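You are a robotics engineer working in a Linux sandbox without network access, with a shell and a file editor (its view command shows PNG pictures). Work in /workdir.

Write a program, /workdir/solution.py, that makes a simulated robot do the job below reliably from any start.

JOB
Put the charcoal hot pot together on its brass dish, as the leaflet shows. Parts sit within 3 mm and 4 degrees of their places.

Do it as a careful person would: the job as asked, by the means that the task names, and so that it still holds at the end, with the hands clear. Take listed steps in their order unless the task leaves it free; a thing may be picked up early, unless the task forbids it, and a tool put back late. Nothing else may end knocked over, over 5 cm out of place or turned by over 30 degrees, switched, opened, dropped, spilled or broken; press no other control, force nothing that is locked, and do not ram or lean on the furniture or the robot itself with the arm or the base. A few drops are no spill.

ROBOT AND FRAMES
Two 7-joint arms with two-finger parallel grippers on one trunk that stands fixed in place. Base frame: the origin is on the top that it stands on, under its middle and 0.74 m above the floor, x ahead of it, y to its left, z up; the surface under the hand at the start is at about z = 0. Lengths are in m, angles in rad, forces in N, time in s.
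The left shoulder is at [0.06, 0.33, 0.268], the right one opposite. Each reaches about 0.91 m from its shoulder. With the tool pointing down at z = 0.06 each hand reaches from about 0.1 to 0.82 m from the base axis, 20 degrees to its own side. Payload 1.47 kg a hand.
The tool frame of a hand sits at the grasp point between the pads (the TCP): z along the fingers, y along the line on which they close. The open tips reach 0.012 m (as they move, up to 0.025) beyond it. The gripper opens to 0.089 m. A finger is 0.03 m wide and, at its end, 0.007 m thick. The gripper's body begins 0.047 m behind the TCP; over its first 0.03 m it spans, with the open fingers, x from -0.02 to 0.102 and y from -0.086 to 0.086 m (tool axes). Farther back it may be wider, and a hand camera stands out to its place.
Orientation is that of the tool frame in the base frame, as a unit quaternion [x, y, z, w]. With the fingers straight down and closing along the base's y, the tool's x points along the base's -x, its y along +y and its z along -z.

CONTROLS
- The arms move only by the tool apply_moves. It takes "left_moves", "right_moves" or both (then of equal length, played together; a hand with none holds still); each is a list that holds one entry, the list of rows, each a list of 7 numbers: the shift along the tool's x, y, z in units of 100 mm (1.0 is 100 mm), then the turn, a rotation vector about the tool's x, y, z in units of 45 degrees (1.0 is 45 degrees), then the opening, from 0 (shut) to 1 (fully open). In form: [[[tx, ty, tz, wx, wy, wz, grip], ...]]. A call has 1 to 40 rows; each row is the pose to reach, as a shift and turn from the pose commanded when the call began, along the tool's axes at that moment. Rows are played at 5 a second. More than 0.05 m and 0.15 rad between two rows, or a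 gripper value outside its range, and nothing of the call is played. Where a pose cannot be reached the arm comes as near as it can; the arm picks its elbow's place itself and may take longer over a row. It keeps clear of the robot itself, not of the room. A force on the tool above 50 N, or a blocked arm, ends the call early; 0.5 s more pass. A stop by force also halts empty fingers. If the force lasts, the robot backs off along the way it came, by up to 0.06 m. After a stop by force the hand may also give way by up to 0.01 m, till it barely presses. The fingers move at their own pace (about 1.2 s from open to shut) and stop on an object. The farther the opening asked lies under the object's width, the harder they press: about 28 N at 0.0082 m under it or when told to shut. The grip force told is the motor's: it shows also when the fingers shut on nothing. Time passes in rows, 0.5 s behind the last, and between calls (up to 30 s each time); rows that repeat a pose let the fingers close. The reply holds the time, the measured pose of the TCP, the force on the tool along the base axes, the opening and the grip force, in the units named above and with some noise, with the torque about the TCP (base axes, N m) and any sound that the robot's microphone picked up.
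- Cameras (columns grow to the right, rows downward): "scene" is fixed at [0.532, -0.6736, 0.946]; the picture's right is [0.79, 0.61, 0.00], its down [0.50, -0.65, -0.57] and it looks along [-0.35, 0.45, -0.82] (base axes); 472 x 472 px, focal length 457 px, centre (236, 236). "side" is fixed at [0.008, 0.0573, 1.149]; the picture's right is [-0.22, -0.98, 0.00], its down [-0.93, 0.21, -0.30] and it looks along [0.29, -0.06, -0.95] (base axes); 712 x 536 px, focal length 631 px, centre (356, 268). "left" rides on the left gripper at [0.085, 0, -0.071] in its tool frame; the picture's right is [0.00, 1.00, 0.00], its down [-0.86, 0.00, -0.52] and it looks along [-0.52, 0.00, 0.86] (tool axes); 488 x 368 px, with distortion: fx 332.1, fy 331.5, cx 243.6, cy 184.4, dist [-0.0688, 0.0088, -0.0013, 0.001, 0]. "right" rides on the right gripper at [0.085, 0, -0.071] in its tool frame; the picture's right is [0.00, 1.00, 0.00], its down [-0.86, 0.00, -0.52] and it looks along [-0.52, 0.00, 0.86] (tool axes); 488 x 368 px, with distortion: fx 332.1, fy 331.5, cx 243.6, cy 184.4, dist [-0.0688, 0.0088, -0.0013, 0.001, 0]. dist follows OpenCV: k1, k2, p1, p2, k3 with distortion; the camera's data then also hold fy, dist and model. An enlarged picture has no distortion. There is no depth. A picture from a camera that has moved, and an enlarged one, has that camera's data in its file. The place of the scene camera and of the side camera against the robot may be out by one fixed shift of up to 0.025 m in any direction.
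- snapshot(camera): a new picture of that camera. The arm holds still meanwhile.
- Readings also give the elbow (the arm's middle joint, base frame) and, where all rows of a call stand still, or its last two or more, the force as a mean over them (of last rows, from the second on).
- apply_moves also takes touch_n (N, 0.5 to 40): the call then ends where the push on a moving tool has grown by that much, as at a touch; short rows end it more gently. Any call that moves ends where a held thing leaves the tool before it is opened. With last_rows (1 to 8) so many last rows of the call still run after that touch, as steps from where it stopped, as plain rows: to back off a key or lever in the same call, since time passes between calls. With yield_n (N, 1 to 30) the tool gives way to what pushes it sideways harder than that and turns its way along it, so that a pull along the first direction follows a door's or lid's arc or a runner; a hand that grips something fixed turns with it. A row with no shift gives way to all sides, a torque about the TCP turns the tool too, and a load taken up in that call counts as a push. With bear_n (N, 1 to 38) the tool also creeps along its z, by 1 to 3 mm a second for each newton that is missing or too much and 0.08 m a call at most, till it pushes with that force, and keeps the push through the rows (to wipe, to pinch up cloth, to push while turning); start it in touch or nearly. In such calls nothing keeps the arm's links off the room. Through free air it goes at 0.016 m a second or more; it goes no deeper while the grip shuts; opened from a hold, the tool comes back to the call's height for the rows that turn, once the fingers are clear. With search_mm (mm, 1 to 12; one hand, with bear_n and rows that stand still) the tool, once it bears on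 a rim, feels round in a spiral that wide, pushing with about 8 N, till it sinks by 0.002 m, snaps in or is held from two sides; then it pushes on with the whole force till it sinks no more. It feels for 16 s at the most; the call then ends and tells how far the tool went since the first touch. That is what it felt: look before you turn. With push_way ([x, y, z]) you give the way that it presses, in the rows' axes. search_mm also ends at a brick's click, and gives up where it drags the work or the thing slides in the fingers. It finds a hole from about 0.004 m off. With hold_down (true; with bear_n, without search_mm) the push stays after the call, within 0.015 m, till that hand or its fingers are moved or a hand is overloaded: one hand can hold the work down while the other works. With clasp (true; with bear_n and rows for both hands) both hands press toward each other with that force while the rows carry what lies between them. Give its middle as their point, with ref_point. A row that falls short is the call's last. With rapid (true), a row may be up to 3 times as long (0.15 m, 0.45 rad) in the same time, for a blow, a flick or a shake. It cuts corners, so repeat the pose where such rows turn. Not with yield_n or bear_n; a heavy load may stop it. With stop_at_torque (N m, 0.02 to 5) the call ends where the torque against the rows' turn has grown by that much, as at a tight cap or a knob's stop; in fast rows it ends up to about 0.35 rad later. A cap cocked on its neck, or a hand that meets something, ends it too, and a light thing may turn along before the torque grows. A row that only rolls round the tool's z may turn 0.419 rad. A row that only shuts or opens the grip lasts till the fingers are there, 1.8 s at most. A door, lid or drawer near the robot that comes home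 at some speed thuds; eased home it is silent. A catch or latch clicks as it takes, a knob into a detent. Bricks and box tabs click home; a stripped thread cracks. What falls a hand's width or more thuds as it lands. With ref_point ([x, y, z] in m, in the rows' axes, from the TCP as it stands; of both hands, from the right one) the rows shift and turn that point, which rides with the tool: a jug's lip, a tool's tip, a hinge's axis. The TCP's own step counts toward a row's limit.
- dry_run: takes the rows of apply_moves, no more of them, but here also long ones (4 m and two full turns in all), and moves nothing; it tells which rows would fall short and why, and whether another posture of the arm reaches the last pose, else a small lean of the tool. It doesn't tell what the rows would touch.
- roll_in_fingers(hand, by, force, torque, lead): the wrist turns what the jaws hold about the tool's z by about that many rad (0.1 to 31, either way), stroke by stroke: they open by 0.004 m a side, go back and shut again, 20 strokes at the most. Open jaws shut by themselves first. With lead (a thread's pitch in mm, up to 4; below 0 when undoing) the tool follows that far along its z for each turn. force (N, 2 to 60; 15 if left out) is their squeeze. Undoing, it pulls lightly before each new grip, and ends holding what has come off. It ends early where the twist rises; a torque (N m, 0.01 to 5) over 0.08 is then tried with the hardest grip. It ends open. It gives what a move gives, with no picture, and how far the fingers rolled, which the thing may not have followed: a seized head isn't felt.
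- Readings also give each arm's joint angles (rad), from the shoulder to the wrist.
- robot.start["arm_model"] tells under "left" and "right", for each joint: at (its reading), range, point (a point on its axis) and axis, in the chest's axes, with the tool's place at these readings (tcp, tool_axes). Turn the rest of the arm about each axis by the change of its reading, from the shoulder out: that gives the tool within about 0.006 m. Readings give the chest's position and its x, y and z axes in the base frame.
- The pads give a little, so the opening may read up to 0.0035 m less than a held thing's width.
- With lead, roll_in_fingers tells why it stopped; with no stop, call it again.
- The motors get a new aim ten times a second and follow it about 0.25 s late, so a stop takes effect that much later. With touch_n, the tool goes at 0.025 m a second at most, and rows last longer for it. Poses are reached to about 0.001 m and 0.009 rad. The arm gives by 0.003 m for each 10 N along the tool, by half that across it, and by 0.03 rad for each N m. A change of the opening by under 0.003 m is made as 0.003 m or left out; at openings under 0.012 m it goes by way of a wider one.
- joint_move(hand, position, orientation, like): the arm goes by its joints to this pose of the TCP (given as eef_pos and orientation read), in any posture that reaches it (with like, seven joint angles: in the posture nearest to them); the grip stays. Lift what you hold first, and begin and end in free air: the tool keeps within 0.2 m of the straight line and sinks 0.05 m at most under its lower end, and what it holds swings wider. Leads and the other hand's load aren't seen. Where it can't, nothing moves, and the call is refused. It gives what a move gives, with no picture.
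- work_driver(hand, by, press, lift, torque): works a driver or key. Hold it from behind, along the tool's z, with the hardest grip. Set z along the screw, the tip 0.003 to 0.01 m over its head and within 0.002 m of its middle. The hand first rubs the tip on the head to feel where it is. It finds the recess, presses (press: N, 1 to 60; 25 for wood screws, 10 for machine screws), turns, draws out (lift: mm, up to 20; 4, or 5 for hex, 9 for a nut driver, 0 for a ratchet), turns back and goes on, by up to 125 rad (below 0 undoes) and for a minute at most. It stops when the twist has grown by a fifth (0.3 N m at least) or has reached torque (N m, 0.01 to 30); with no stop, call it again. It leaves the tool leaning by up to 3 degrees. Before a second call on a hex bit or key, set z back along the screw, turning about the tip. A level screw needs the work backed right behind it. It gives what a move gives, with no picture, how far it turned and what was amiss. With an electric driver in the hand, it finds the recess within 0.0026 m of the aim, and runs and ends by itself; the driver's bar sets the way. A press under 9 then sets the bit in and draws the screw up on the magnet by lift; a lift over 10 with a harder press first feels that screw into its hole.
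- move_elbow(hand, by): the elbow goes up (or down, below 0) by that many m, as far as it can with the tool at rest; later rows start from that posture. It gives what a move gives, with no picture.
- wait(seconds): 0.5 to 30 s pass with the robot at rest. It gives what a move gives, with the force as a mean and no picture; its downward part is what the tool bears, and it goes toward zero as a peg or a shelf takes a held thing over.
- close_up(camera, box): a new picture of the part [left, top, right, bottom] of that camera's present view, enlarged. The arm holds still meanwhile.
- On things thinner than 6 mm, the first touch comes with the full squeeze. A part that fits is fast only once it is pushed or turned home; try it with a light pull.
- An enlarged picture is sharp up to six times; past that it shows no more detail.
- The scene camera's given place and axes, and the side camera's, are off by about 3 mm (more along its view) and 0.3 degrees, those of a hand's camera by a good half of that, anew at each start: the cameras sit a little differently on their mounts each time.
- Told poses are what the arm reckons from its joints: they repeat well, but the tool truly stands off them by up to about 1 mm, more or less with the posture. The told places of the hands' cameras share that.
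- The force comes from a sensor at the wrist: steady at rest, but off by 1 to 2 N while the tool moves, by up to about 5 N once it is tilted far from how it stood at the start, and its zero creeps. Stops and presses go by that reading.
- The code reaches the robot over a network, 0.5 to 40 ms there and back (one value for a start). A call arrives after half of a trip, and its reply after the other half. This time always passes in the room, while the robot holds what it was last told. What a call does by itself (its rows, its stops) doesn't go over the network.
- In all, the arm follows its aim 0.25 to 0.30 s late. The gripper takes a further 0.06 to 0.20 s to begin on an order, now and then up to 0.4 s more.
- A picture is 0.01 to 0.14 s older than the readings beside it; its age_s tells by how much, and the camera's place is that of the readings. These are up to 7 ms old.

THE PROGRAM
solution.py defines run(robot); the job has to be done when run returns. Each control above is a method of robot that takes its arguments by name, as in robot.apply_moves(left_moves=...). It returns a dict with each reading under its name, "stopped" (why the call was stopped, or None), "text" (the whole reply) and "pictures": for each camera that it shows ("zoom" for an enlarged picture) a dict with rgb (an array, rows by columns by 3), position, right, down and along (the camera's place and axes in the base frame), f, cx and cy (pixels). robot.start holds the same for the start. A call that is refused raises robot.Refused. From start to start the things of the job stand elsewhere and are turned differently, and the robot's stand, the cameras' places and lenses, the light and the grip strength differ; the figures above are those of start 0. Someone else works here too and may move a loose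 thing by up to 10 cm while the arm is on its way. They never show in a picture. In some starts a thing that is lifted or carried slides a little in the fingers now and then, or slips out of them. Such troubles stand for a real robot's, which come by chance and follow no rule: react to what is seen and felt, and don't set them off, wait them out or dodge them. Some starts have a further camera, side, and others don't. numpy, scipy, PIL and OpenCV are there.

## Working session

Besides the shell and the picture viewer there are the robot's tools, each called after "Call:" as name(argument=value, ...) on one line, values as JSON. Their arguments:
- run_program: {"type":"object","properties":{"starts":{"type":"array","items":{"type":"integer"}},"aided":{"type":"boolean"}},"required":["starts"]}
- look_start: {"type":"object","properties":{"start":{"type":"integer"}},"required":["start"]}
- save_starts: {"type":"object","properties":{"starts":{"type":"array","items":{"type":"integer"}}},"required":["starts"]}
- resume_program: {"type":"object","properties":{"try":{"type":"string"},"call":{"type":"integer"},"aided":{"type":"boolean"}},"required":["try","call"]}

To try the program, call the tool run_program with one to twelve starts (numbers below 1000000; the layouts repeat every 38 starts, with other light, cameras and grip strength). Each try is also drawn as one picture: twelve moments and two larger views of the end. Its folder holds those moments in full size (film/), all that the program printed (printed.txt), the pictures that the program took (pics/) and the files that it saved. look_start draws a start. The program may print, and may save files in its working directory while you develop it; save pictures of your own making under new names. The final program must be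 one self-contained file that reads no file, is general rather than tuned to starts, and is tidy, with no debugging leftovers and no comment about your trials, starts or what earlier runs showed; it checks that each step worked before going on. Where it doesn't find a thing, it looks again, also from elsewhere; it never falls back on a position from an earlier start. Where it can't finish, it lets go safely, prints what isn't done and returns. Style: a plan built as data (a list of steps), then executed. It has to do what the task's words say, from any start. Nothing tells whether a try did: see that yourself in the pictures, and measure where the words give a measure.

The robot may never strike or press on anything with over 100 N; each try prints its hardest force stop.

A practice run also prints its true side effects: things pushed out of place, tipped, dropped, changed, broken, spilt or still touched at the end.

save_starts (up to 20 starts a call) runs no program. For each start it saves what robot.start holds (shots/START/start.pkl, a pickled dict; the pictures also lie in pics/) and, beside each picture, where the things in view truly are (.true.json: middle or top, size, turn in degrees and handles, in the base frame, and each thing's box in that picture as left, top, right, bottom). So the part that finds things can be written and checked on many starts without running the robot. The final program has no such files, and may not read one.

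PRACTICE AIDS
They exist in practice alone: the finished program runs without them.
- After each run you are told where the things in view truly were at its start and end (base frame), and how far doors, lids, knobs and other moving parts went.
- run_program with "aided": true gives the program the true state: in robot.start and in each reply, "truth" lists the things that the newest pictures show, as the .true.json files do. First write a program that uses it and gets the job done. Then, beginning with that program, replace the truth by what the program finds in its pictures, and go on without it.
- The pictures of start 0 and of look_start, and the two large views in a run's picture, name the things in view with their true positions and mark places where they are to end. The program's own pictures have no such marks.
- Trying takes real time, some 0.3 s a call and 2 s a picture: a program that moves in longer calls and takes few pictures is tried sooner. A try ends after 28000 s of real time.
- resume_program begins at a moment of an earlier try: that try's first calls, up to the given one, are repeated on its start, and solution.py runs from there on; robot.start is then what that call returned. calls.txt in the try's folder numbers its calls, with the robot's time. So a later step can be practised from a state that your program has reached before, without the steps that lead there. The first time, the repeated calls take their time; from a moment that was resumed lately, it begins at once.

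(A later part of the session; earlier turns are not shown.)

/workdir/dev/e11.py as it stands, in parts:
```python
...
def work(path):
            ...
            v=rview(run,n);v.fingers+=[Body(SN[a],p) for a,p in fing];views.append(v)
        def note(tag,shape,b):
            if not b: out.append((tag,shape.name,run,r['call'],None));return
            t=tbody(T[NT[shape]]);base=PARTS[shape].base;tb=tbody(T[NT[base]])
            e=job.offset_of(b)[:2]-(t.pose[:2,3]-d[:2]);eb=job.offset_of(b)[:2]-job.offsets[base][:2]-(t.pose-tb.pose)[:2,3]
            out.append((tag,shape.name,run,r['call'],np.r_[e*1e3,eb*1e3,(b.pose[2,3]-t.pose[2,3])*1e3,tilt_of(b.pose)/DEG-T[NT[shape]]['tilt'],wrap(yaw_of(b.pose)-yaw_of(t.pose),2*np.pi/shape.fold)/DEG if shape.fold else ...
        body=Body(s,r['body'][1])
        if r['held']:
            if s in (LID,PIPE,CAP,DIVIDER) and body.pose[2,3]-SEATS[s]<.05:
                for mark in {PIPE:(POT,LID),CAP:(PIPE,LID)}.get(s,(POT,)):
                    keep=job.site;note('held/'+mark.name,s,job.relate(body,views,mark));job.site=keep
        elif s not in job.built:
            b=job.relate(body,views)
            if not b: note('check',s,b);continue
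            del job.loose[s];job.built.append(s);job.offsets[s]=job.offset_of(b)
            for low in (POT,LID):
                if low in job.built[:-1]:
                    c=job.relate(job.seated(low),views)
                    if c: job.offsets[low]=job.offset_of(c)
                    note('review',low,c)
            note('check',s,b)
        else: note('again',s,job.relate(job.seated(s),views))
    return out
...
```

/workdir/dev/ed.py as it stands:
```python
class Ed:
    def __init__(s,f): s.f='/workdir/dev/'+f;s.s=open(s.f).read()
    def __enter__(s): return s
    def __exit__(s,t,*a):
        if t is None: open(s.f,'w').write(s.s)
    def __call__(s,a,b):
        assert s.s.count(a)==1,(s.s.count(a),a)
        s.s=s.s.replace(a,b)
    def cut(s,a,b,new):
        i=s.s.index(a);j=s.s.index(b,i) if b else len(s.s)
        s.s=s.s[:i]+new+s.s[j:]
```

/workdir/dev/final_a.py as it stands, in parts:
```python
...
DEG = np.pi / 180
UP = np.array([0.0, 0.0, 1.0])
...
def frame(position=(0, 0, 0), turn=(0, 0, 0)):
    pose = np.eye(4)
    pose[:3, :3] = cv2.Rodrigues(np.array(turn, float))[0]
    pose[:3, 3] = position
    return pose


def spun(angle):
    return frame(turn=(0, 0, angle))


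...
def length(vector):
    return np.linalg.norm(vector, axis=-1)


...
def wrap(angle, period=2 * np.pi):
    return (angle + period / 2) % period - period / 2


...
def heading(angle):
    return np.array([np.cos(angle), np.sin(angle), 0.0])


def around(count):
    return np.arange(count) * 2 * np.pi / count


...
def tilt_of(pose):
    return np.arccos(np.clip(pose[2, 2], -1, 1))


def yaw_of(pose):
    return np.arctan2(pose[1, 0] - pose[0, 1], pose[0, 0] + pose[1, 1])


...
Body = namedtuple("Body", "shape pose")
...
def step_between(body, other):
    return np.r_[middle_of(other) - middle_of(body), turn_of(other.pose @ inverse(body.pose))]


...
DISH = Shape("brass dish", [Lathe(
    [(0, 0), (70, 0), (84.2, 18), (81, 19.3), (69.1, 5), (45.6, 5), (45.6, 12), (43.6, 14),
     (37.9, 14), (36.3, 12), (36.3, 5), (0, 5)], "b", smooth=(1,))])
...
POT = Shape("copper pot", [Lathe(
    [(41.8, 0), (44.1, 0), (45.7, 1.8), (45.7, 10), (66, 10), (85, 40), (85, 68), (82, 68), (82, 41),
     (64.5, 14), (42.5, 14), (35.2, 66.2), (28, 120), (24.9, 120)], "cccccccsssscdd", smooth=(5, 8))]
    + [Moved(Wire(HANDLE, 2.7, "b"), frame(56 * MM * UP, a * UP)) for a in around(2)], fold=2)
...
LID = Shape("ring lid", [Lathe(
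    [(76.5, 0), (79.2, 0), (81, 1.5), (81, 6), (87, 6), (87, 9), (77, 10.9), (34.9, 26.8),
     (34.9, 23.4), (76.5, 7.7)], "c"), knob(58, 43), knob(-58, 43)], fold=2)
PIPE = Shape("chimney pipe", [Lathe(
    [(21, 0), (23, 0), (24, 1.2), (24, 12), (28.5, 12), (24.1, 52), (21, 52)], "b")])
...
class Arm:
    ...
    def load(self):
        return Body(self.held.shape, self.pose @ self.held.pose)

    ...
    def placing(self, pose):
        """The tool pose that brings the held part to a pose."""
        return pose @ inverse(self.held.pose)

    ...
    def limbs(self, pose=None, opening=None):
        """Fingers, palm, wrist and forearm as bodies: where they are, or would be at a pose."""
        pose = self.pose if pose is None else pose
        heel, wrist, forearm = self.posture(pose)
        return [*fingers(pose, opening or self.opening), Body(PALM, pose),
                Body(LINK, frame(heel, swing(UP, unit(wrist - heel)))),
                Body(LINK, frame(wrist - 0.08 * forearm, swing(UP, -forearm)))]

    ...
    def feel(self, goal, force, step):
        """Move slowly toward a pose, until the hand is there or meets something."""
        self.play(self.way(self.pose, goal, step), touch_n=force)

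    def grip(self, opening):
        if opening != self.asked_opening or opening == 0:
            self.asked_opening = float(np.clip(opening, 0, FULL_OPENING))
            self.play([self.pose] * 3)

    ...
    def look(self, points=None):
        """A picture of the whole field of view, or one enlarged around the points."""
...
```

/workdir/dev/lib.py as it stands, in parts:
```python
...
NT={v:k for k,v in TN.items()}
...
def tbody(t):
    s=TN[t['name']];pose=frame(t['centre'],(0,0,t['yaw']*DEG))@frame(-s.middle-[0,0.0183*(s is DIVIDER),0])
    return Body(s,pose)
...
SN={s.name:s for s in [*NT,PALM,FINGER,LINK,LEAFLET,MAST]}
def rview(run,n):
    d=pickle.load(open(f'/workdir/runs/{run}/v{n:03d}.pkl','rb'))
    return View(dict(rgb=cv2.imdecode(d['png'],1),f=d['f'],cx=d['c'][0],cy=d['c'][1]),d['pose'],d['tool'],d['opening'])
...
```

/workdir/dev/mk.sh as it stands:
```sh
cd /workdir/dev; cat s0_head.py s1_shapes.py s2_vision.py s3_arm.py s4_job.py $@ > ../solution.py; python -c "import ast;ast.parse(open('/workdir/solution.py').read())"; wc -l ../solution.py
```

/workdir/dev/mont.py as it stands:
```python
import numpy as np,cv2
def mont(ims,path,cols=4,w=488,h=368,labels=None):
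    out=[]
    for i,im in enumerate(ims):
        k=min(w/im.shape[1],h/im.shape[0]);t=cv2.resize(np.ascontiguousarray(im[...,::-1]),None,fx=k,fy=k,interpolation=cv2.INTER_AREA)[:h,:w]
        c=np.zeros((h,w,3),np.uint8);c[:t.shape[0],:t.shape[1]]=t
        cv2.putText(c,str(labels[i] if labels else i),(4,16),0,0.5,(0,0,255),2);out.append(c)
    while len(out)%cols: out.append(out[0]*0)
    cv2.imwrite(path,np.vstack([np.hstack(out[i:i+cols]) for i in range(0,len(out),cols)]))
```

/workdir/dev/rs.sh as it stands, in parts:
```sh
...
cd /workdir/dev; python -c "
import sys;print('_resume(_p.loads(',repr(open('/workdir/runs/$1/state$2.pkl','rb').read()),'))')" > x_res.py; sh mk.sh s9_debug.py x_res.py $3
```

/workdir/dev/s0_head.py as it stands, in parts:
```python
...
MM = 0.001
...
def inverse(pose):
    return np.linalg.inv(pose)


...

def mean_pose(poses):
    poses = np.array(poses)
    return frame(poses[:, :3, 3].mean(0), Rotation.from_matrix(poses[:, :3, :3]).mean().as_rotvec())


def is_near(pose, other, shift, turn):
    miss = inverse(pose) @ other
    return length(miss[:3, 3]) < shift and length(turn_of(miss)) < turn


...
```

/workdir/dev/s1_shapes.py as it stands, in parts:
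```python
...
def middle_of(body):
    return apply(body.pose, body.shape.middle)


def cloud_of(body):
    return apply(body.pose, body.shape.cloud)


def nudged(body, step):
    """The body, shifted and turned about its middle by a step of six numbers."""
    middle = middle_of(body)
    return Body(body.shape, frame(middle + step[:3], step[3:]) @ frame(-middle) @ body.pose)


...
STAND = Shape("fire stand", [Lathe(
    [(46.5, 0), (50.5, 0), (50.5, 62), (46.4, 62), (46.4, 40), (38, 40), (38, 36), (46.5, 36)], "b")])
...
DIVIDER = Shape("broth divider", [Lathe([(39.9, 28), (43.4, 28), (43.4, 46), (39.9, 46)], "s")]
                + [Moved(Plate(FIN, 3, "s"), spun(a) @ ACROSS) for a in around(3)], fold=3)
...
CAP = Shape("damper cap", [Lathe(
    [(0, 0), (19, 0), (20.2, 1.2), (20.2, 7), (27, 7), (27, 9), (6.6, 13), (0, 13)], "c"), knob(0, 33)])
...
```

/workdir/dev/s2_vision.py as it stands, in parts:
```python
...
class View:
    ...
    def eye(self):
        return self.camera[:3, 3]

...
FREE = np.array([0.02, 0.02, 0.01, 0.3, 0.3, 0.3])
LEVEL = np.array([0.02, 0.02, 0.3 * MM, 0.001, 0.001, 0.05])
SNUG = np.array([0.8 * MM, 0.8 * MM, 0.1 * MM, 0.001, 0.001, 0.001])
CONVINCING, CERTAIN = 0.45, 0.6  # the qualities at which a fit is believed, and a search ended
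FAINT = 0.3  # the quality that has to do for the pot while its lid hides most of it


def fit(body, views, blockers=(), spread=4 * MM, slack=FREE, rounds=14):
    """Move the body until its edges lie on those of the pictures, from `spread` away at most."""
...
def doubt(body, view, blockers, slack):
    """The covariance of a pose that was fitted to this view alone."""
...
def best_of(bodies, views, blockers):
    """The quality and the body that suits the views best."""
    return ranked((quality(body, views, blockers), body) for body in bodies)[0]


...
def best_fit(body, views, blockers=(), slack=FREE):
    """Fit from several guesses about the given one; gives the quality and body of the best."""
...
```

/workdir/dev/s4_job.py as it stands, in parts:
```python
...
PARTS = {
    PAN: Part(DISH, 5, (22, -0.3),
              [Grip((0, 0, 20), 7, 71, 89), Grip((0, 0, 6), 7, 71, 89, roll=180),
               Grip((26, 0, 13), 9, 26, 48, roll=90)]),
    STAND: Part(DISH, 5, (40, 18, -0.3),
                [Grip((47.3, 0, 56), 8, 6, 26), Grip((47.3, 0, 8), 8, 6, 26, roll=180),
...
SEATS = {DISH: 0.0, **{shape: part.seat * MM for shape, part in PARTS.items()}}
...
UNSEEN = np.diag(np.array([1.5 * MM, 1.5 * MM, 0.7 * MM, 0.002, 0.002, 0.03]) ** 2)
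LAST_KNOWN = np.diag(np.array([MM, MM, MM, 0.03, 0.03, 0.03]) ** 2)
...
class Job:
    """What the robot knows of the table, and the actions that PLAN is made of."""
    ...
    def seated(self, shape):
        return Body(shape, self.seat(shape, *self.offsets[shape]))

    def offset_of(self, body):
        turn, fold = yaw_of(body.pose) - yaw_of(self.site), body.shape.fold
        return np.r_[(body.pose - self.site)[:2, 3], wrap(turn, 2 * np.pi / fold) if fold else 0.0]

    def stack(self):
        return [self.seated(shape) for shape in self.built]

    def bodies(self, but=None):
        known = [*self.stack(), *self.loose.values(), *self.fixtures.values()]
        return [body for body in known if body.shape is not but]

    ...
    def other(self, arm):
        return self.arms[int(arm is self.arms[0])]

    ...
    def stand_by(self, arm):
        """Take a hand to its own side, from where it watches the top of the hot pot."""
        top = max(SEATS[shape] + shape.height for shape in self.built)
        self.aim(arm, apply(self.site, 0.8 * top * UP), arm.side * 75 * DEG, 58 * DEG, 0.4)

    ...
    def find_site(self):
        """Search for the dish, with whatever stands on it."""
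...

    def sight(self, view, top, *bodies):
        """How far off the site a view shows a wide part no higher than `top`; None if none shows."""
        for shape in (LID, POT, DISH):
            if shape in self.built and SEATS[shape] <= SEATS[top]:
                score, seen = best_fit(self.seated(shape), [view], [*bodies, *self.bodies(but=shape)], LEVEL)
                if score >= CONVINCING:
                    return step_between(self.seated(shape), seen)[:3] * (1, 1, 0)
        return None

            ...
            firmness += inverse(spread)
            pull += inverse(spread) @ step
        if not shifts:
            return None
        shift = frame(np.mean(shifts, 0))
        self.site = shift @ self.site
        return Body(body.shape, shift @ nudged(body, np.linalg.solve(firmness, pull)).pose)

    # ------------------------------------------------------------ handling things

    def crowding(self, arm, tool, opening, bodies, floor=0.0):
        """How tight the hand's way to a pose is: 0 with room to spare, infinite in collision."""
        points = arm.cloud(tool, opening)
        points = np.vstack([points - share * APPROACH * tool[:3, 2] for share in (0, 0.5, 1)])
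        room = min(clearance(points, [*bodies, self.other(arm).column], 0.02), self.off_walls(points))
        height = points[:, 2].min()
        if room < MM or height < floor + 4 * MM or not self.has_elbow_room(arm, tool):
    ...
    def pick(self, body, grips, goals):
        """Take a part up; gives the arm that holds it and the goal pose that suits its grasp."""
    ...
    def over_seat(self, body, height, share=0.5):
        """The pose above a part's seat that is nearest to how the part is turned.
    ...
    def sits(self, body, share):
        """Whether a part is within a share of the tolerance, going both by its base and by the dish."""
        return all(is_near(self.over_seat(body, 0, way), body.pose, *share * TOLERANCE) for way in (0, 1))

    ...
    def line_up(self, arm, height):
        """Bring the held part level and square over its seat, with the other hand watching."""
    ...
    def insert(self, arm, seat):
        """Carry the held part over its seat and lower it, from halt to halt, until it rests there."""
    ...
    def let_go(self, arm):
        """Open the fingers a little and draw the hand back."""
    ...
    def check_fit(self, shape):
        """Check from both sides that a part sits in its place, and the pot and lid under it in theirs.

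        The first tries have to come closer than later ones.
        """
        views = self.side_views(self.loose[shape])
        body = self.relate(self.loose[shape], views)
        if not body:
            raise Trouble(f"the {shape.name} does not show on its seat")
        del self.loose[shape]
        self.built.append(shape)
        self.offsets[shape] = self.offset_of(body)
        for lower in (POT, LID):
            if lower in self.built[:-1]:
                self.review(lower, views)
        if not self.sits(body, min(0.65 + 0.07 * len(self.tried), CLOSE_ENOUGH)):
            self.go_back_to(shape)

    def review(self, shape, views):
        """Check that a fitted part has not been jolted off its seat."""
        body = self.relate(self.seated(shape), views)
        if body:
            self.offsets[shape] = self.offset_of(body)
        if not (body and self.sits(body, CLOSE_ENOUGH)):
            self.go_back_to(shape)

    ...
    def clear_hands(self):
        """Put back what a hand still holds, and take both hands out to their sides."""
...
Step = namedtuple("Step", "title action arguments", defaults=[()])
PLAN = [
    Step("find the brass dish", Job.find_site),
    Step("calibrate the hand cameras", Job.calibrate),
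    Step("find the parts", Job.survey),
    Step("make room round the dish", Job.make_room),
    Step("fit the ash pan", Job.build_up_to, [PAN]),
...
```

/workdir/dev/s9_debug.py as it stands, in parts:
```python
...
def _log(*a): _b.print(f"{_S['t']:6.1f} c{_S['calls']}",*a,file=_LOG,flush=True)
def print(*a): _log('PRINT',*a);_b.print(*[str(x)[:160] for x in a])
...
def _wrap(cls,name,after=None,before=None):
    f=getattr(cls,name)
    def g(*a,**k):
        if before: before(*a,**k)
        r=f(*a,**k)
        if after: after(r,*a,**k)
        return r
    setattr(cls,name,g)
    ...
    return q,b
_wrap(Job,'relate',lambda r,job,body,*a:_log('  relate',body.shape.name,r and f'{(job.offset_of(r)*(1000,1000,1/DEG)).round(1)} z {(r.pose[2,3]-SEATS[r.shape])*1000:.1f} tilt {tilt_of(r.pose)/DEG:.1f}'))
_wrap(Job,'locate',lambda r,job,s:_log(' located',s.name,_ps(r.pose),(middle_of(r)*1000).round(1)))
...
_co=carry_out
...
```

```bash
cd /workdir/dev && cat > e12.py <<'E'
from lib import *
from multiprocessing import Pool
def work(path):
    run=path.split('/')[3];R=pickle.load(open(path,'rb'));out=[];done=set()
    class RB: start=pickle.load(open(f'/workdir/shots/0/start.pkl','rb'))
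    job=Job(RB());site=None
    for r in R:
        if r['kind']!='relate' or r['call'] in done or r['held']: continue
        done.add(r['call']);s=SN[r['body'][0]];T=r['truth'];d=np.array(T['brass dish']['centre'])*(1,1,0)
        job.site=frame(r['site'][:3,3],r['window']*UP);job.built=[SN[n] for n in r['built']]
        job.loose={SN[n]:Body(SN[n],p) for n,p in r['loose']}
        views=[rview(run,n) for n,_ in r['views']]
        shifts=[job.sight(v,DISH) for v in views];m=np.mean(shifts,0);job.site=frame(m)@job.site
        for v,sh in zip(views,shifts): v.camera=frame(m-sh)@v.camera
        def note(tag,shape,b,q):
            t=tbody(T[NT[shape]]);base=PARTS[shape].base;tb=tbody(T[NT[base]])
            e=job.offset_of(b)[:2]-(t.pose[:2,3]-d[:2]);eb=job.offset_of(b)[:2]-job.offsets[base][:2]-(t.pose-tb.pose)[:2,3]
            out.append((tag,shape.name,run,r['call'],np.r_[e*1e3,eb*1e3,(b.pose[2,3]-SEATS[shape])*1e3,tilt_of(b.pose)/DEG-T[NT[shape]]['tilt'],wrap(yaw_of(b.pose)-yaw_of(t.pose),2*np.pi/shape.fold)/DEG if shape.fold else 0,job.sits(b,.72),job.sits(b,.9),q],job.offset_of(b)))
        body=Body(s,r['body'][1])
        new=s not in job.built
        q,b=best_fit(body,views,job.bodies(but=s))
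        if new:
            del job.loose[s];job.built.append(s);job.offsets[s]=job.offset_of(b)
            for low in (POT,LID,PIPE):
                if low in job.built[:-1]:
                    qc,c=best_fit(job.seated(low),views,job.bodies(but=low),LEVEL);note('reviewL',low,c,qc)
                    qc,c=best_fit(job.seated(low),views,job.bodies(but=low));note('review',low,c,qc)
                    job.offsets[low]=job.offset_of(c)
        note('check',s,b,q)
    return out
if __name__=='__main__':
    with Pool(2) as p: O=sum(p.map(work,sorted(glob.glob('/workdir/runs/035_*/rel.pkl')),1),[])
    pickle.dump(O,open('/tmp/e12.pkl','wb'))
    np.set_printoptions(precision=2,suppress=True,linewidth=200)
    for k in sorted({o[:2] for o in O}):
        S=[o for o in O if o[:2]==k];E=np.array([o[4] for o in S if o[4] is not None])
        print(k,len(S),'mean',E.mean(0)[:7],'sd',E.std(0)[:4],'max',length(E[:,:2]).max().round(2),length(E[:,2:4]).max().round(2),np.abs(E[:,4:7]).max(0),'rejects',(1-E[:,7:9]).sum(0),'q',np.percentile(E[:,9],[0,50]))
E
time python e12.py
```

```text
('check', 'ash pan') 14 mean [-0.06  0.02 -0.06  0.02 -0.    0.19  0.  ] sd [0.45 0.84 0.45 0.84] max 2.05 2.05 [0.41 0.34 0.  ] rejects [0. 0.] q [0.69 0.78]
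('check', 'broth divider') 13 mean [-0.28  0.07 -0.01  0.05 -0.13  0.16 -0.02] sd [0.28 0.53 0.31 0.44] max 1.19 0.91 [0.28 0.3  0.5 ] rejects [0. 0.] q [0.71 0.74]
('check', 'charcoal briquette') 12 mean [-0.13 -0.13 -0.11 -0.13 -0.07  0.12  0.05] sd [0.46 0.71 0.36 0.57] max 1.81 1.03 [0.33 0.23 1.47] rejects [0. 0.] q [0.59 0.69]
('check', 'chimney pipe') 23 mean [-0.09 -0.52  0.14 -0.22 -0.04  0.53  0.  ] sd [0.41 0.85 0.52 1.  ] max 2.03 1.86 [0.17 1.04 0.  ] rejects [3. 2.] q [0.6  0.67]
('check', 'copper pot') 14 mean [-0.23 -0.13 -0.21  0.15 -0.01  0.12 -0.09] sd [0.31 0.46 0.32 0.79] max 0.92 1.55 [0.27 0.26 0.79] rejects [0. 0.] q [0.61 0.68]
('check', 'damper cap') 13 mean [-0.52 -0.28 -0.35 -0.22 -0.07  0.31  0.  ] sd [0.37 0.67 0.25 0.85] max 1.71 1.95 [0.23 0.62 0.  ] rejects [0. 0.] q [0.62 0.7 ]
('check', 'fire stand') 13 mean [-0.02  0.07 -0.02  0.07  0.04  0.18  0.  ] sd [0.32 0.93 0.32 0.93] max 2.0 2.0 [0.41 0.39 0.  ] rejects [0. 0.] q [0.63 0.79]
('check', 'iron grate') 12 mean [-0.13  0.12 -0.12  0.13  0.06  0.18  0.04] sd [0.39 0.66 0.42 0.63] max 1.56 1.23 [0.42 0.4  0.79] rejects [0. 0.] q [0.77 0.83]
('check', 'ring lid') 14 mean [-0.22 -0.2  -0.11 -0.12 -0.04  0.21 -0.1 ] sd [0.32 0.4  0.36 0.46] max 0.98 1.06 [0.16 0.41 0.66] rejects [1. 1.] q [0.61 0.69]
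('review', 'chimney pipe') 13 mean [-0.17 -0.06  0.02  0.01 -0.12  1.13  0.  ] sd [0.4  1.27 0.7  1.43] max 2.74 2.54 [0.29 2.4  0.  ] rejects [3. 2.] q [0.65 0.71]
('review', 'copper pot') 56 mean [-0.16 -0.1  -0.12  0.11 -0.22  0.28 -0.04] sd [0.35 0.41 0.39 0.93] max 1.49 2.22 [0.99 1.31 0.89] rejects [5. 0.] q [0.47 0.61]
('review', 'ring lid') 30 mean [-0.3  -0.23 -0.15 -0.09 -0.03  0.23 -0.03] sd [0.36 0.45 0.49 0.46] max 1.24 1.27 [0.18 0.39 0.62] rejects [6. 5.] q [0.62 0.7 ]
('reviewL', 'chimney pipe') 13 mean [-0.19 -0.07 -0.01 -0.01 -0.09  0.    0.  ] sd [0.44 0.58 0.75 0.78] max 1.18 1.78 [0.19 0.   0.  ] rejects [1. 1.] q [0.64 0.7 ]
('reviewL', 'copper pot') 56 mean [-0.23 -0.01 -0.2   0.2  -0.16  0.02 -0.06] sd [0.34 0.3  0.36 1.12] max 0.85 2.4 [0.86 0.1  0.75] rejects [1. 0.] q [0.48 0.6 ]
('reviewL', 'ring lid') 30 mean [-0.3  -0.2  -0.15 -0.05 -0.03  0.05 -0.05] sd [0.38 0.39 0.5  0.48] max 1.12 1.19 [0.2  0.15 0.61] rejects [7. 5.] q [0.6  0.69]
real	3m25.760s
user	6m35.694s
sys	0m0.249s
```

```bash
cd /workdir/dev && python - <<'E'
from ed import Ed
with Ed('s4_job.py') as e:
    e("step_between(self.seated(shape), seen)[:3] * (1, 1, 0)","step_between(self.seated(shape), seen)[:3]")
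    e("self.site = frame(shift) @ self.site","self.site = frame(shift * (1, 1, 0)) @ self.site")
    e("shift = frame(np.mean(shifts, 0))","shift = frame(np.mean(shifts, 0) * (1, 1, 0))")
with Ed('e12.py') as e:
    e("m=np.mean(shifts,0)","m=np.mean(shifts,0)*(1,1,0)")
    e("        note('check',s,b,q)\n","        note('check',s,b,q)\n        q,b=best_fit(Body(s,frame((*b.pose[:2,3],SEATS[s]),yaw_of(b.pose)*UP)),views,job.bodies(but=s),LEVEL);note('checkL',s,b,q)\n")
E
time python e12.py
```

```text
('check', 'ash pan') 14 mean [-0.08 -0.13 -0.08 -0.13  0.12  0.15  0.  ] sd [0.45 0.36 0.45 0.36] max 1.21 1.21 [0.17 0.25 0.  ] rejects [0. 0.] q [0.77 0.82]
('check', 'broth divider') 13 mean [-0.28  0.05 -0.01  0.06 -0.07  0.16 -0.02] sd [0.28 0.5  0.31 0.44] max 1.13 0.93 [0.21 0.31 0.5 ] rejects [0. 0.] q [0.71 0.74]
('check', 'charcoal briquette') 12 mean [-0.14 -0.19 -0.11 -0.14  0.05  0.13  0.07] sd [0.46 0.36 0.37 0.5 ] max 1.07 1.06 [0.14 0.24 0.88] rejects [0. 0.] q [0.67 0.7 ]
('check', 'chimney pipe') 23 mean [-0.08 -0.51  0.16 -0.22 -0.01  0.54  0.  ] sd [0.4  0.83 0.5  0.98] max 1.87 1.87 [0.17 1.18 0.  ] rejects [2. 2.] q [0.6  0.66]
('check', 'copper pot') 14 mean [-0.24 -0.13 -0.19  0.02  0.05  0.13 -0.05] sd [0.31 0.33 0.34 0.29] max 0.85 1.06 [0.13 0.28 0.78] rejects [0. 0.] q [0.65 0.69]
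('check', 'damper cap') 13 mean [-0.53 -0.3  -0.36 -0.25 -0.05  0.31  0.  ] sd [0.38 0.63 0.26 0.9 ] max 1.63 2.22 [0.2  0.58 0.  ] rejects [0. 0.] q [0.62 0.7 ]
('check', 'fire stand') 13 mean [-0.03 -0.03 -0.03 -0.03  0.11  0.13  0.  ] sd [0.32 0.43 0.32 0.43] max 0.89 0.89 [0.16 0.27 0.  ] rejects [0. 0.] q [0.76 0.82]
('check', 'iron grate') 12 mean [-0.14  0.02 -0.11  0.08  0.17  0.13  0.03] sd [0.39 0.43 0.44 0.48] max 0.96 0.95 [0.25 0.28 0.78] rejects [0. 0.] q [0.81 0.85]
('check', 'ring lid') 14 mean [-0.22 -0.2  -0.11 -0.11  0.02  0.2  -0.11] sd [0.32 0.36 0.36 0.44] max 0.9 1.01 [0.13 0.4  0.64] rejects [1. 1.] q [0.61 0.7 ]
('checkL', 'ash pan') 14 mean [-0.05 -0.15 -0.05 -0.15  0.12  0.02  0.  ] sd [0.46 0.33 0.46 0.33] max 1.16 1.16 [0.15 0.03 0.  ] rejects [0. 0.] q [0.76 0.82]
('checkL', 'broth divider') 13 mean [-0.29 -0.02 -0.02 -0.01 -0.07  0.01  0.  ] sd [0.3  0.43 0.28 0.42] max 1.0 0.96 [0.18 0.02 0.46] rejects [0. 0.] q [0.7  0.74]
('checkL', 'charcoal briquette') 12 mean [-0.13 -0.21 -0.11 -0.15  0.04  0.    0.1 ] sd [0.45 0.32 0.38 0.49] max 1.11 0.98 [0.12 0.   1.  ] rejects [0. 0.] q [0.66 0.7 ]
('checkL', 'chimney pipe') 23 mean [-0.26 -0.2  -0.02  0.09  0.    0.01  0.  ] sd [0.43 0.5  0.52 0.68] max 1.32 1.27 [0.16 0.02 0.  ] rejects [2. 0.] q [0.6  0.66]
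('checkL', 'copper pot') 14 mean [-0.24 -0.08 -0.18  0.06  0.05  0.04 -0.08] sd [0.33 0.26 0.37 0.42] max 0.87 1.11 [0.15 0.09 0.77] rejects [0. 0.] q [0.64 0.69]
('checkL', 'damper cap') 13 mean [-0.51 -0.31 -0.34 -0.26 -0.04  0.    0.  ] sd [0.39 0.54 0.25 0.97] max 1.5 2.32 [0.15 0.01 0.  ] rejects [1. 0.] q [0.61 0.7 ]
('checkL', 'fire stand') 13 mean [-0.03 -0.04 -0.03 -0.04  0.11  0.07  0.  ] sd [0.31 0.4  0.31 0.4 ] max 0.83 0.83 [0.16 0.15 0.  ] rejects [0. 0.] q [0.75 0.81]
('checkL', 'iron grate') 12 mean [-0.14  0.02 -0.12  0.08  0.16  0.01  0.04] sd [0.39 0.43 0.44 0.48] max 0.96 0.95 [0.24 0.02 0.81] rejects [0. 0.] q [0.8  0.85]
('checkL', 'ring lid') 14 mean [-0.22 -0.2  -0.1  -0.11  0.02  0.06 -0.11] sd [0.33 0.36 0.36 0.41] max 0.85 1.12 [0.13 0.2  0.62] rejects [1. 1.] q [0.6 0.7]
('review', 'chimney pipe') 13 mean [-0.16 -0.05  0.02  0.04 -0.1   1.15  0.  ] sd [0.4  1.3  0.69 1.45] max 2.83 2.67 [0.26 2.62 0.  ] rejects [4. 2.] q [0.65 0.71]
('review', 'copper pot') 56 mean [-0.16 -0.1  -0.11  0.01 -0.18  0.28 -0.04] sd [0.34 0.4  0.39 0.45] max 1.54 1.6 [0.97 1.29 0.9 ] rejects [5. 0.] q [0.47 0.61]
('review', 'ring lid') 30 mean [-0.3  -0.23 -0.16 -0.08 -0.    0.23 -0.04] sd [0.36 0.42 0.48 0.46] max 1.2 1.27 [0.14 0.39 0.61] rejects [6. 5.] q [0.62 0.7 ]
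('reviewL', 'chimney pipe') 13 mean [-0.19 -0.08 -0.01 -0.   -0.09  0.    0.  ] sd [0.44 0.56 0.73 0.79] max 1.13 1.84 [0.18 0.   0.  ] rejects [1. 1.] q [0.64 0.7 ]
('reviewL', 'copper pot') 56 mean [-0.23 -0.01 -0.18  0.1  -0.13  0.02 -0.06] sd [0.33 0.32 0.37 0.56] max 0.88 1.45 [0.92 0.1  0.75] rejects [0. 0.] q [0.49 0.6 ]
('reviewL', 'ring lid') 30 mean [-0.3  -0.2  -0.15 -0.05 -0.    0.05 -0.05] sd [0.38 0.38 0.5  0.49] max 1.09 1.22 [0.15 0.15 0.62] rejects [6. 5.] q [0.6 0.7]
real	4m5.544s
user	7m42.945s
sys	0m0.195s
```

```bash
cd /workdir/dev && cat > /tmp/p2.py <<'E'
import sys;sys.path.insert(0,'/workdir/dev')
from ed import Ed
with Ed('s2_vision.py') as e:
    e("FAINT = 0.3  # the quality that has to do for the pot while its lid hides most of it\n","")
with Ed('s0_head.py') as e:
    e.cut("def mean_pose","def is_near","")
with Ed('s4_job.py') as e:
    e.cut("    def sight(self, view","    # ------------------------------------------------------------ handling",'''    def sight(self, view, marks, *bodies):
        """How far off its place a view shows the first of some wide parts that it shows; else None."""
        for mark in [self.seated(shape) for shape in marks if shape in self.built]:
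            score, seen = best_fit(mark, [view], [*bodies, *self.bodies(but=mark.shape)], LEVEL)
            if score >= CONVINCING:
                return middle_of(seen) - middle_of(mark)
        return None

    def close_look(self, arm, *bodies):
        """A picture of the hot pot and of the bodies over it."""
        return arm.look(np.vstack([cloud_of(body) for body in [*self.stack(), *bodies]]))

    def side_views(self, *bodies):
        """Pictures of the hot pot from the left and the right, made to agree on where the dish is."""
        for arm in self.arms:
            self.stand_by(arm)
        views = []
        for view in [self.close_look(arm, *bodies) for arm in self.arms]:
            shift = self.sight(view, (DISH, POT))
            if shift is not None:
                view.camera = frame(-shift) @ view.camera
                views.append(view)
        return views

    def check_site(self):
        """Make sure that the dish is where it was."""
        for arm in self.arms:
            self.stand_by(arm)
            shift = self.sight(self.close_look(arm), (DISH, POT))
            if shift is not None:
                self.site = frame(shift * (1, 1, 0)) @ self.site
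                return
        self.find_site()

    def measure(self, body, views):
        """Where a fitted part has come to rest, or None; it is measured finest if it lies flat."""
        shape, others = body.shape, self.bodies(but=body.shape)
        score, body = best_fit(body, views, others)
        if score < CONVINCING and not (shape is POT and LID in self.built):
            return None
        flat = frame((*middle_of(body)[:2], SEATS[shape]), yaw_of(body.pose) * UP)
        if is_near(flat, body.pose, 1.8 * MM, 3 * DEG):
            return fit(Body(shape, flat), views, others, 1.5 * MM, LEVEL)
        return body

    def relate(self, body, views):
        """Where a held part is, measured in each view against its base so that camera errors cancel.

        Gives None if no view shows both the part and the hot pot.
        """
        base, others = self.seated(PARTS[body.shape].base), self.bodies()
        firmness, pull, shifts = np.zeros((6, 6)), np.zeros(6), []
        for view in views:
            score, seen = best_fit(body, [view], others)
            if score < CONVINCING:
                firmness += inverse(LAST_KNOWN)
                continue
            step, spread = step_between(body, seen), doubt(seen, view, others, FREE)
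            shift = self.sight(view, (LID, POT, DISH), seen)
            if shift is None:
                spread += UNSEEN
            else:
                shifts.append(shift * (1, 1, 0))
                blockers = [seen, *self.bodies(but=base.shape)]
                below = fit(Body(base.shape, frame(shift) @ base.pose), [view], blockers, 1.5 * MM, SNUG)
                step -= step_between(base, below)
                spread += doubt(below, view, blockers, SNUG)
            firmness += inverse(spread)
            pull += inverse(spread) @ step
        if not shifts:
            return None
        moved = frame(np.mean(shifts, 0))
        self.site = moved @ self.site
        return Body(body.shape, moved @ nudged(body, np.linalg.solve(firmness, pull)).pose)

''')
    e("body = self.relate(self.loose[shape], views)","body = self.measure(self.loose[shape], views)")
    e("body = self.relate(self.seated(shape), views)","body = self.measure(self.seated(shape), views)")
with Ed('s9_debug.py') as e:
    e("_wrap(Job,'relate',lambda r,job,body,*a:_log('  relate',","for _n in('relate','measure'): _wrap(Job,_n,lambda r,job,body,*a,_n=_n:_log('  '+_n,")
E
python /tmp/p2.py; sed -n '/^class Shape/,/def distance/p' s1_shapes.py; python - <<'E'
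from ed import Ed
with Ed('e11.py') as e:
    e.cut("                for mark in {PIPE","        elif s not in","                note('held',s,job.relate(body,views))\n            continue\n        for v in views: v.camera=frame(-job.sight(v,(DISH,POT)))@v.camera\n")
    e("        elif s not in","        if s not in")
    e("b=job.relate(body,views)\n","b=job.measure(body,views)\n");e("c=job.relate(","c=job.measure(");e("s,job.relate(job.seated","s,job.measure(job.seated")
    e("s in (LID,PIPE,CAP,DIVIDER) and body.pose[2,3]-SEATS[s]<.05","body.pose[2,3]-SEATS[s]<{LID:.012,PIPE:.018,CAP:.013,STAND:.025,POT:.03}.get(s,.05)")
E
time python e11.py
```

```text
class Shape:
    """A rigid union of solids. It looks the same in `fold` turns about z (0: in all)."""

    def __init__(self, name, solids, marks=(), fold=0):
        self.name, self.solids, self.fold = name, solids, fold
        self.edges = np.vstack([solid.edges for solid in solids] + list(marks))
        self.skin = np.vstack([solid.skin for solid in solids])
        self.colours = np.concatenate([solid.colours for solid in solids])
        self.cloud = np.vstack([self.edges[:, :3], self.skin[::3]])
        low, high = self.cloud.min(0), self.cloud.max(0)
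        self.middle = (low[2] + high[2]) / 2 * UP
        self.height = high[2]
        self.radius = length(self.cloud[:, :2]).max()
        self.bound = length(self.cloud - self.middle).max()

    def distance(self, points):
('again', 'ash pan') 2 none 0 mean [0.3  0.16 0.3  0.16 0.11 0.01 0.  ] sd [0.15 0.19 0.15 0.19 0.   0.   0.  ] max 0.45 0.45 [0.12 0.01 0.  ] rejects [0. 0.]
('again', 'broth divider') 1 none 0 mean [-0.29  0.19  0.22  0.35 -0.15  0.01 -0.44] sd [0. 0. 0. 0. 0. 0. 0.] max 0.35 0.41 [0.15 0.01 0.44] rejects [0. 0.]
('again', 'chimney pipe') 6 none 0 mean [-0.25  0.19  0.21  0.31 -0.05  0.    0.  ] sd [0.48 0.16 0.31 0.48 0.04 0.   0.  ] max 1.29 0.81 [0.11 0.01 0.  ] rejects [0. 0.]
('again', 'fire stand') 1 none 0 mean [-0.05  0.25 -0.05  0.25  0.09  0.04  0.  ] sd [0. 0. 0. 0. 0. 0. 0.] max 0.26 0.26 [0.09 0.04 0.  ] rejects [0. 0.]
('check', 'ash pan') 12 none 0 mean [-0.11 -0.2  -0.11 -0.2   0.11  0.01  0.  ] sd [0.47 0.32 0.47 0.32 0.02 0.01 0.  ] max 1.16 1.16 [0.16 0.02 0.  ] rejects [0. 0.]
('check', 'broth divider') 12 none 0 mean [-0.28 -0.03 -0.01  0.02 -0.05  0.01  0.04] sd [0.31 0.44 0.31 0.47 0.07 0.   0.32] max 0.99 0.88 [0.17 0.02 0.46] rejects [0. 0.]
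('check', 'charcoal briquette') 12 none 0 mean [-0.13 -0.2  -0.1  -0.14  0.04  0.    0.08] sd [0.45 0.32 0.37 0.47 0.04 0.   0.45] max 1.11 0.96 [0.11 0.   0.91] rejects [0. 0.]
('check', 'chimney pipe') 17 none 0 mean [-0.26 -0.33 -0.03 -0.33  0.02  0.    0.  ] sd [0.41 0.51 0.32 0.74 0.05 0.   0.  ] max 1.31 1.48 [0.12 0.01 0.  ] rejects [2. 0.]
('check', 'copper pot') 14 none 0 mean [-0.24 -0.08 -0.18  0.05  0.05  0.03 -0.07] sd [0.34 0.27 0.35 0.37 0.05 0.01 0.45] max 0.9 1.07 [0.14 0.05 0.77] rejects [0. 0.]
('check', 'damper cap') 13 none 0 mean [-0.51 -0.31 -0.34 -0.15 -0.79  0.    0.  ] sd [0.39 0.54 0.34 0.73 0.08 0.   0.  ] max 1.49 1.74 [0.91 0.01 0.  ] rejects [0. 0.]
('check', 'fire stand') 12 none 0 mean [-0.03 -0.06 -0.03 -0.06  0.11  0.04  0.  ] sd [0.32 0.39 0.32 0.39 0.03 0.03 0.  ] max 0.81 0.81 [0.15 0.09 0.  ] rejects [0. 0.]
('check', 'iron grate') 12 none 0 mean [-0.14  0.02 -0.11  0.09  0.16  0.01  0.04] sd [0.39 0.43 0.43 0.44 0.04 0.01 0.35] max 0.96 0.83 [0.24 0.02 0.8 ] rejects [0. 0.]
('check', 'ring lid') 14 none 0 mean [-0.22 -0.19  0.04 -0.14 -0.73  0.03 -0.12] sd [0.33 0.36 0.36 0.37 0.05 0.01 0.35] max 0.87 0.96 [0.84 0.06 0.62] rejects [1. 1.]
('held', 'ash pan') 12 none 0 mean [-0.24 -0.35 -0.24 -0.35  0.07  0.27  0.  ] sd [0.38 0.42 0.38 0.42 0.26 0.13 0.  ] max 1.07 1.07 [0.47 0.45 0.  ] rejects [12. 12.]
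('held', 'broth divider') 12 none 0 mean [-0.17 -0.16  0.11 -0.1   0.06  0.13  0.03] sd [0.31 0.45 0.21 0.54 0.28 0.4  0.32] max 1.21 0.88 [0.62 0.84 0.52] rejects [12. 12.]
('held', 'charcoal briquette') 12 none 0 mean [-0.08 -0.22 -0.04 -0.16 -0.1   0.22 -0.13] sd [0.37 0.27 0.46 0.4  0.24 0.23 0.36] max 0.92 1.04 [0.53 0.49 0.65] rejects [12. 12.]
('held', 'chimney pipe') 16 none 0 mean [-0.44 -0.13 -0.15 -0.06 -0.21 -0.61  0.  ] sd [0.54 0.42 0.38 0.45 0.3  0.36 0.  ] max 1.9 1.19 [0.6  0.95 0.  ] rejects [16. 16.]
('held', 'copper pot') 13 none 0 mean [ 0.07 -0.21  0.12 -0.11 -0.01  0.1  -0.1 ] sd [0.42 0.74 0.42 0.82 0.43 0.28 0.37] max 1.64 1.89 [0.83 0.59 0.6 ] rejects [13. 13.]
('held', 'damper cap') 13 none 0 mean [-0.23 -0.35  0.02 -0.19 -0.6  -0.15  0.  ] sd [0.41 0.53 0.35 0.35 0.32 0.6  0.  ] max 1.31 0.98 [1.11 1.22 0.  ] rejects [13. 13.]
('held', 'fire stand') 12 none 0 mean [-0.2  -0.14 -0.2  -0.14  0.02  0.16  0.  ] sd [0.44 0.47 0.44 0.47 0.33 0.07 0.  ] max 1.41 1.41 [0.5  0.29 0.  ] rejects [12. 12.]
('held', 'iron grate') 12 none 0 mean [0.12 0.24 0.15 0.3  0.14 0.12 0.02] sd [0.27 0.39 0.34 0.32 0.32 0.34 0.32] max 0.99 0.89 [0.69 0.53 0.58] rejects [12. 12.]
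('held', 'ring lid') 13 none 0 mean [-0.11 -0.17  0.11 -0.1  -0.35  0.2   0.02] sd [0.4  0.47 0.34 0.4  0.23 0.24 0.41] max 1.17 0.96 [0.76 0.53 0.63] rejects [13. 13.]
('review', 'copper pot') 56 none 0 mean [-0.22 -0.02 -0.16  0.08 -0.06  0.01 -0.06] sd [0.34 0.34 0.34 0.52 0.08 0.01 0.41] max 0.89 1.34 [0.39 0.06 0.69] rejects [0. 0.]
('review', 'ring lid') 30 none 0 mean [-0.3  -0.19 -0.11 -0.2  -0.75  0.03 -0.05] sd [0.38 0.38 0.37 0.47 0.07 0.01 0.32] max 1.07 1.27 [0.89 0.05 0.61] rejects [5. 5.]
real	5m7.875s
user	9m17.122s
sys	0m0.510s
```

```bash
cd /workdir/dev && python - <<'E'
from ed import Ed
with Ed('s4_job.py') as e:
    e("(70, 16, 1.8)","(70, 16, 8, 1.8)");e("(22, 1.5)","(22, 16, 4)");e("(17, 1.5)","(17, 11, 3.5)")
    e("self.relate(arm.load(), [side, own], PARTS[arm.held.shape].base)","self.relate(arm.load(), [side, own])")
E
cat > x_cap.py <<'E'
def _m(job,arm,tag):
    w=job.other(arm)
    v=w.look(np.vstack([cloud_of(job.seated(s)) for s in (DISH,POT,PIPE)]));v.fingers+=arm.limbs()
    st=[job.seated(s) for s in (DISH,STAND,POT,LID,PIPE)];out=[]
    for b in (st[0],st[2],st[3]):
        o=[x for x in st if x.shape is not b.shape]
        q,f=best_of([fit(b,[v],o,s,LEVEL) for s in (1.2*MM,3*MM)],[v],o);out.append((q,f.pose))
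    d=out[0][1]
    _log('EXP',_S['var'],tag,*[f"{n} {(p-d)[0,3]*1e3:.1f} {(p-d)[1,3]*1e3:.1f} {wrap(yaw_of(p)-yaw_of(job.site),np.pi)/DEG:.1f} {q:.2f}" for n,(q,p) in zip(('pot','lid'),out[1:])],'F',*_S['last'][arm.name+'_ft_force'])
def _cycle(job,shape,h,side):
    _S['var']=f"{shape.name.split()[-1]} {h}/{side}"
    job.built.remove(shape);job.loose[shape]=job.seated(shape);job.tried.clear()
    seats=[job.seated(shape).pose@spun(t) for t in around(shape.fold or 12)]
    arm,seat=job.pick(job.loose[shape],PARTS[shape].grips[:1],lambda g:seats)
    top=PARTS[shape].halts[-2]*MM
    job.line_up(arm,top);job.line_up(arm,top);_m(job,arm,'top')
    arm.feel(frame(side*MM*heading(np.random.rand()*6.28))@arm.placing(job.over_seat(arm.load(),h*MM,1)),4,2*MM);_m(job,arm,'down')
    arm.grip(max(arm.opening+7*MM,14*MM));_m(job,arm,'open')
    job.let_go(arm);_m(job,arm,'back')
    job.tried+=[np.eye(4)]*30
    job.check_fit(shape)
def _exp(job,shape,hs):
    global CLOSE_ENOUGH
    CLOSE_ENOUGH=1.6
    for h in hs:
        try: _cycle(job,shape,*h)
        except Trouble as t:
            _log('EXPT',t)
            with suppress(Trouble): job.clear_hands()
            if not _co(job,Step('re',Job.build_up_to,[shape])): return
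print=lambda *a:_log('PRINT',*a)
PLAN[13:]=[Step('exp pipe',_exp,[PIPE,[(4,0),(7,1),(7,0),(4,1)]*2]),PLAN[13],Step('exp cap',_exp,[CAP,[(1.5,0),(4,1),(4,0),(1.5,1)]*3]),PLAN[-1]]
E
sh mk.sh s9_debug.py x_cap.py; timeout 500 python t4.py 0 | tail -5
```

```text
1874 ../solution.pyTraceback (most recent call last):
  File "/workdir/dev/t4.py", line 40, in <module>
    job.insert(arm,goal);job.let_go(arm);job.side_views()
                                         ~~~~~~~~~~~~~~^^
  File "/workdir/dev/s4_job.py", line 409, in side_views
    view.camera = frame(-shift) @ view.camera
                                  ^^^^^^^^^^^
AttributeError: 'types.SimpleNamespace' object has no attribute 'camera'
```

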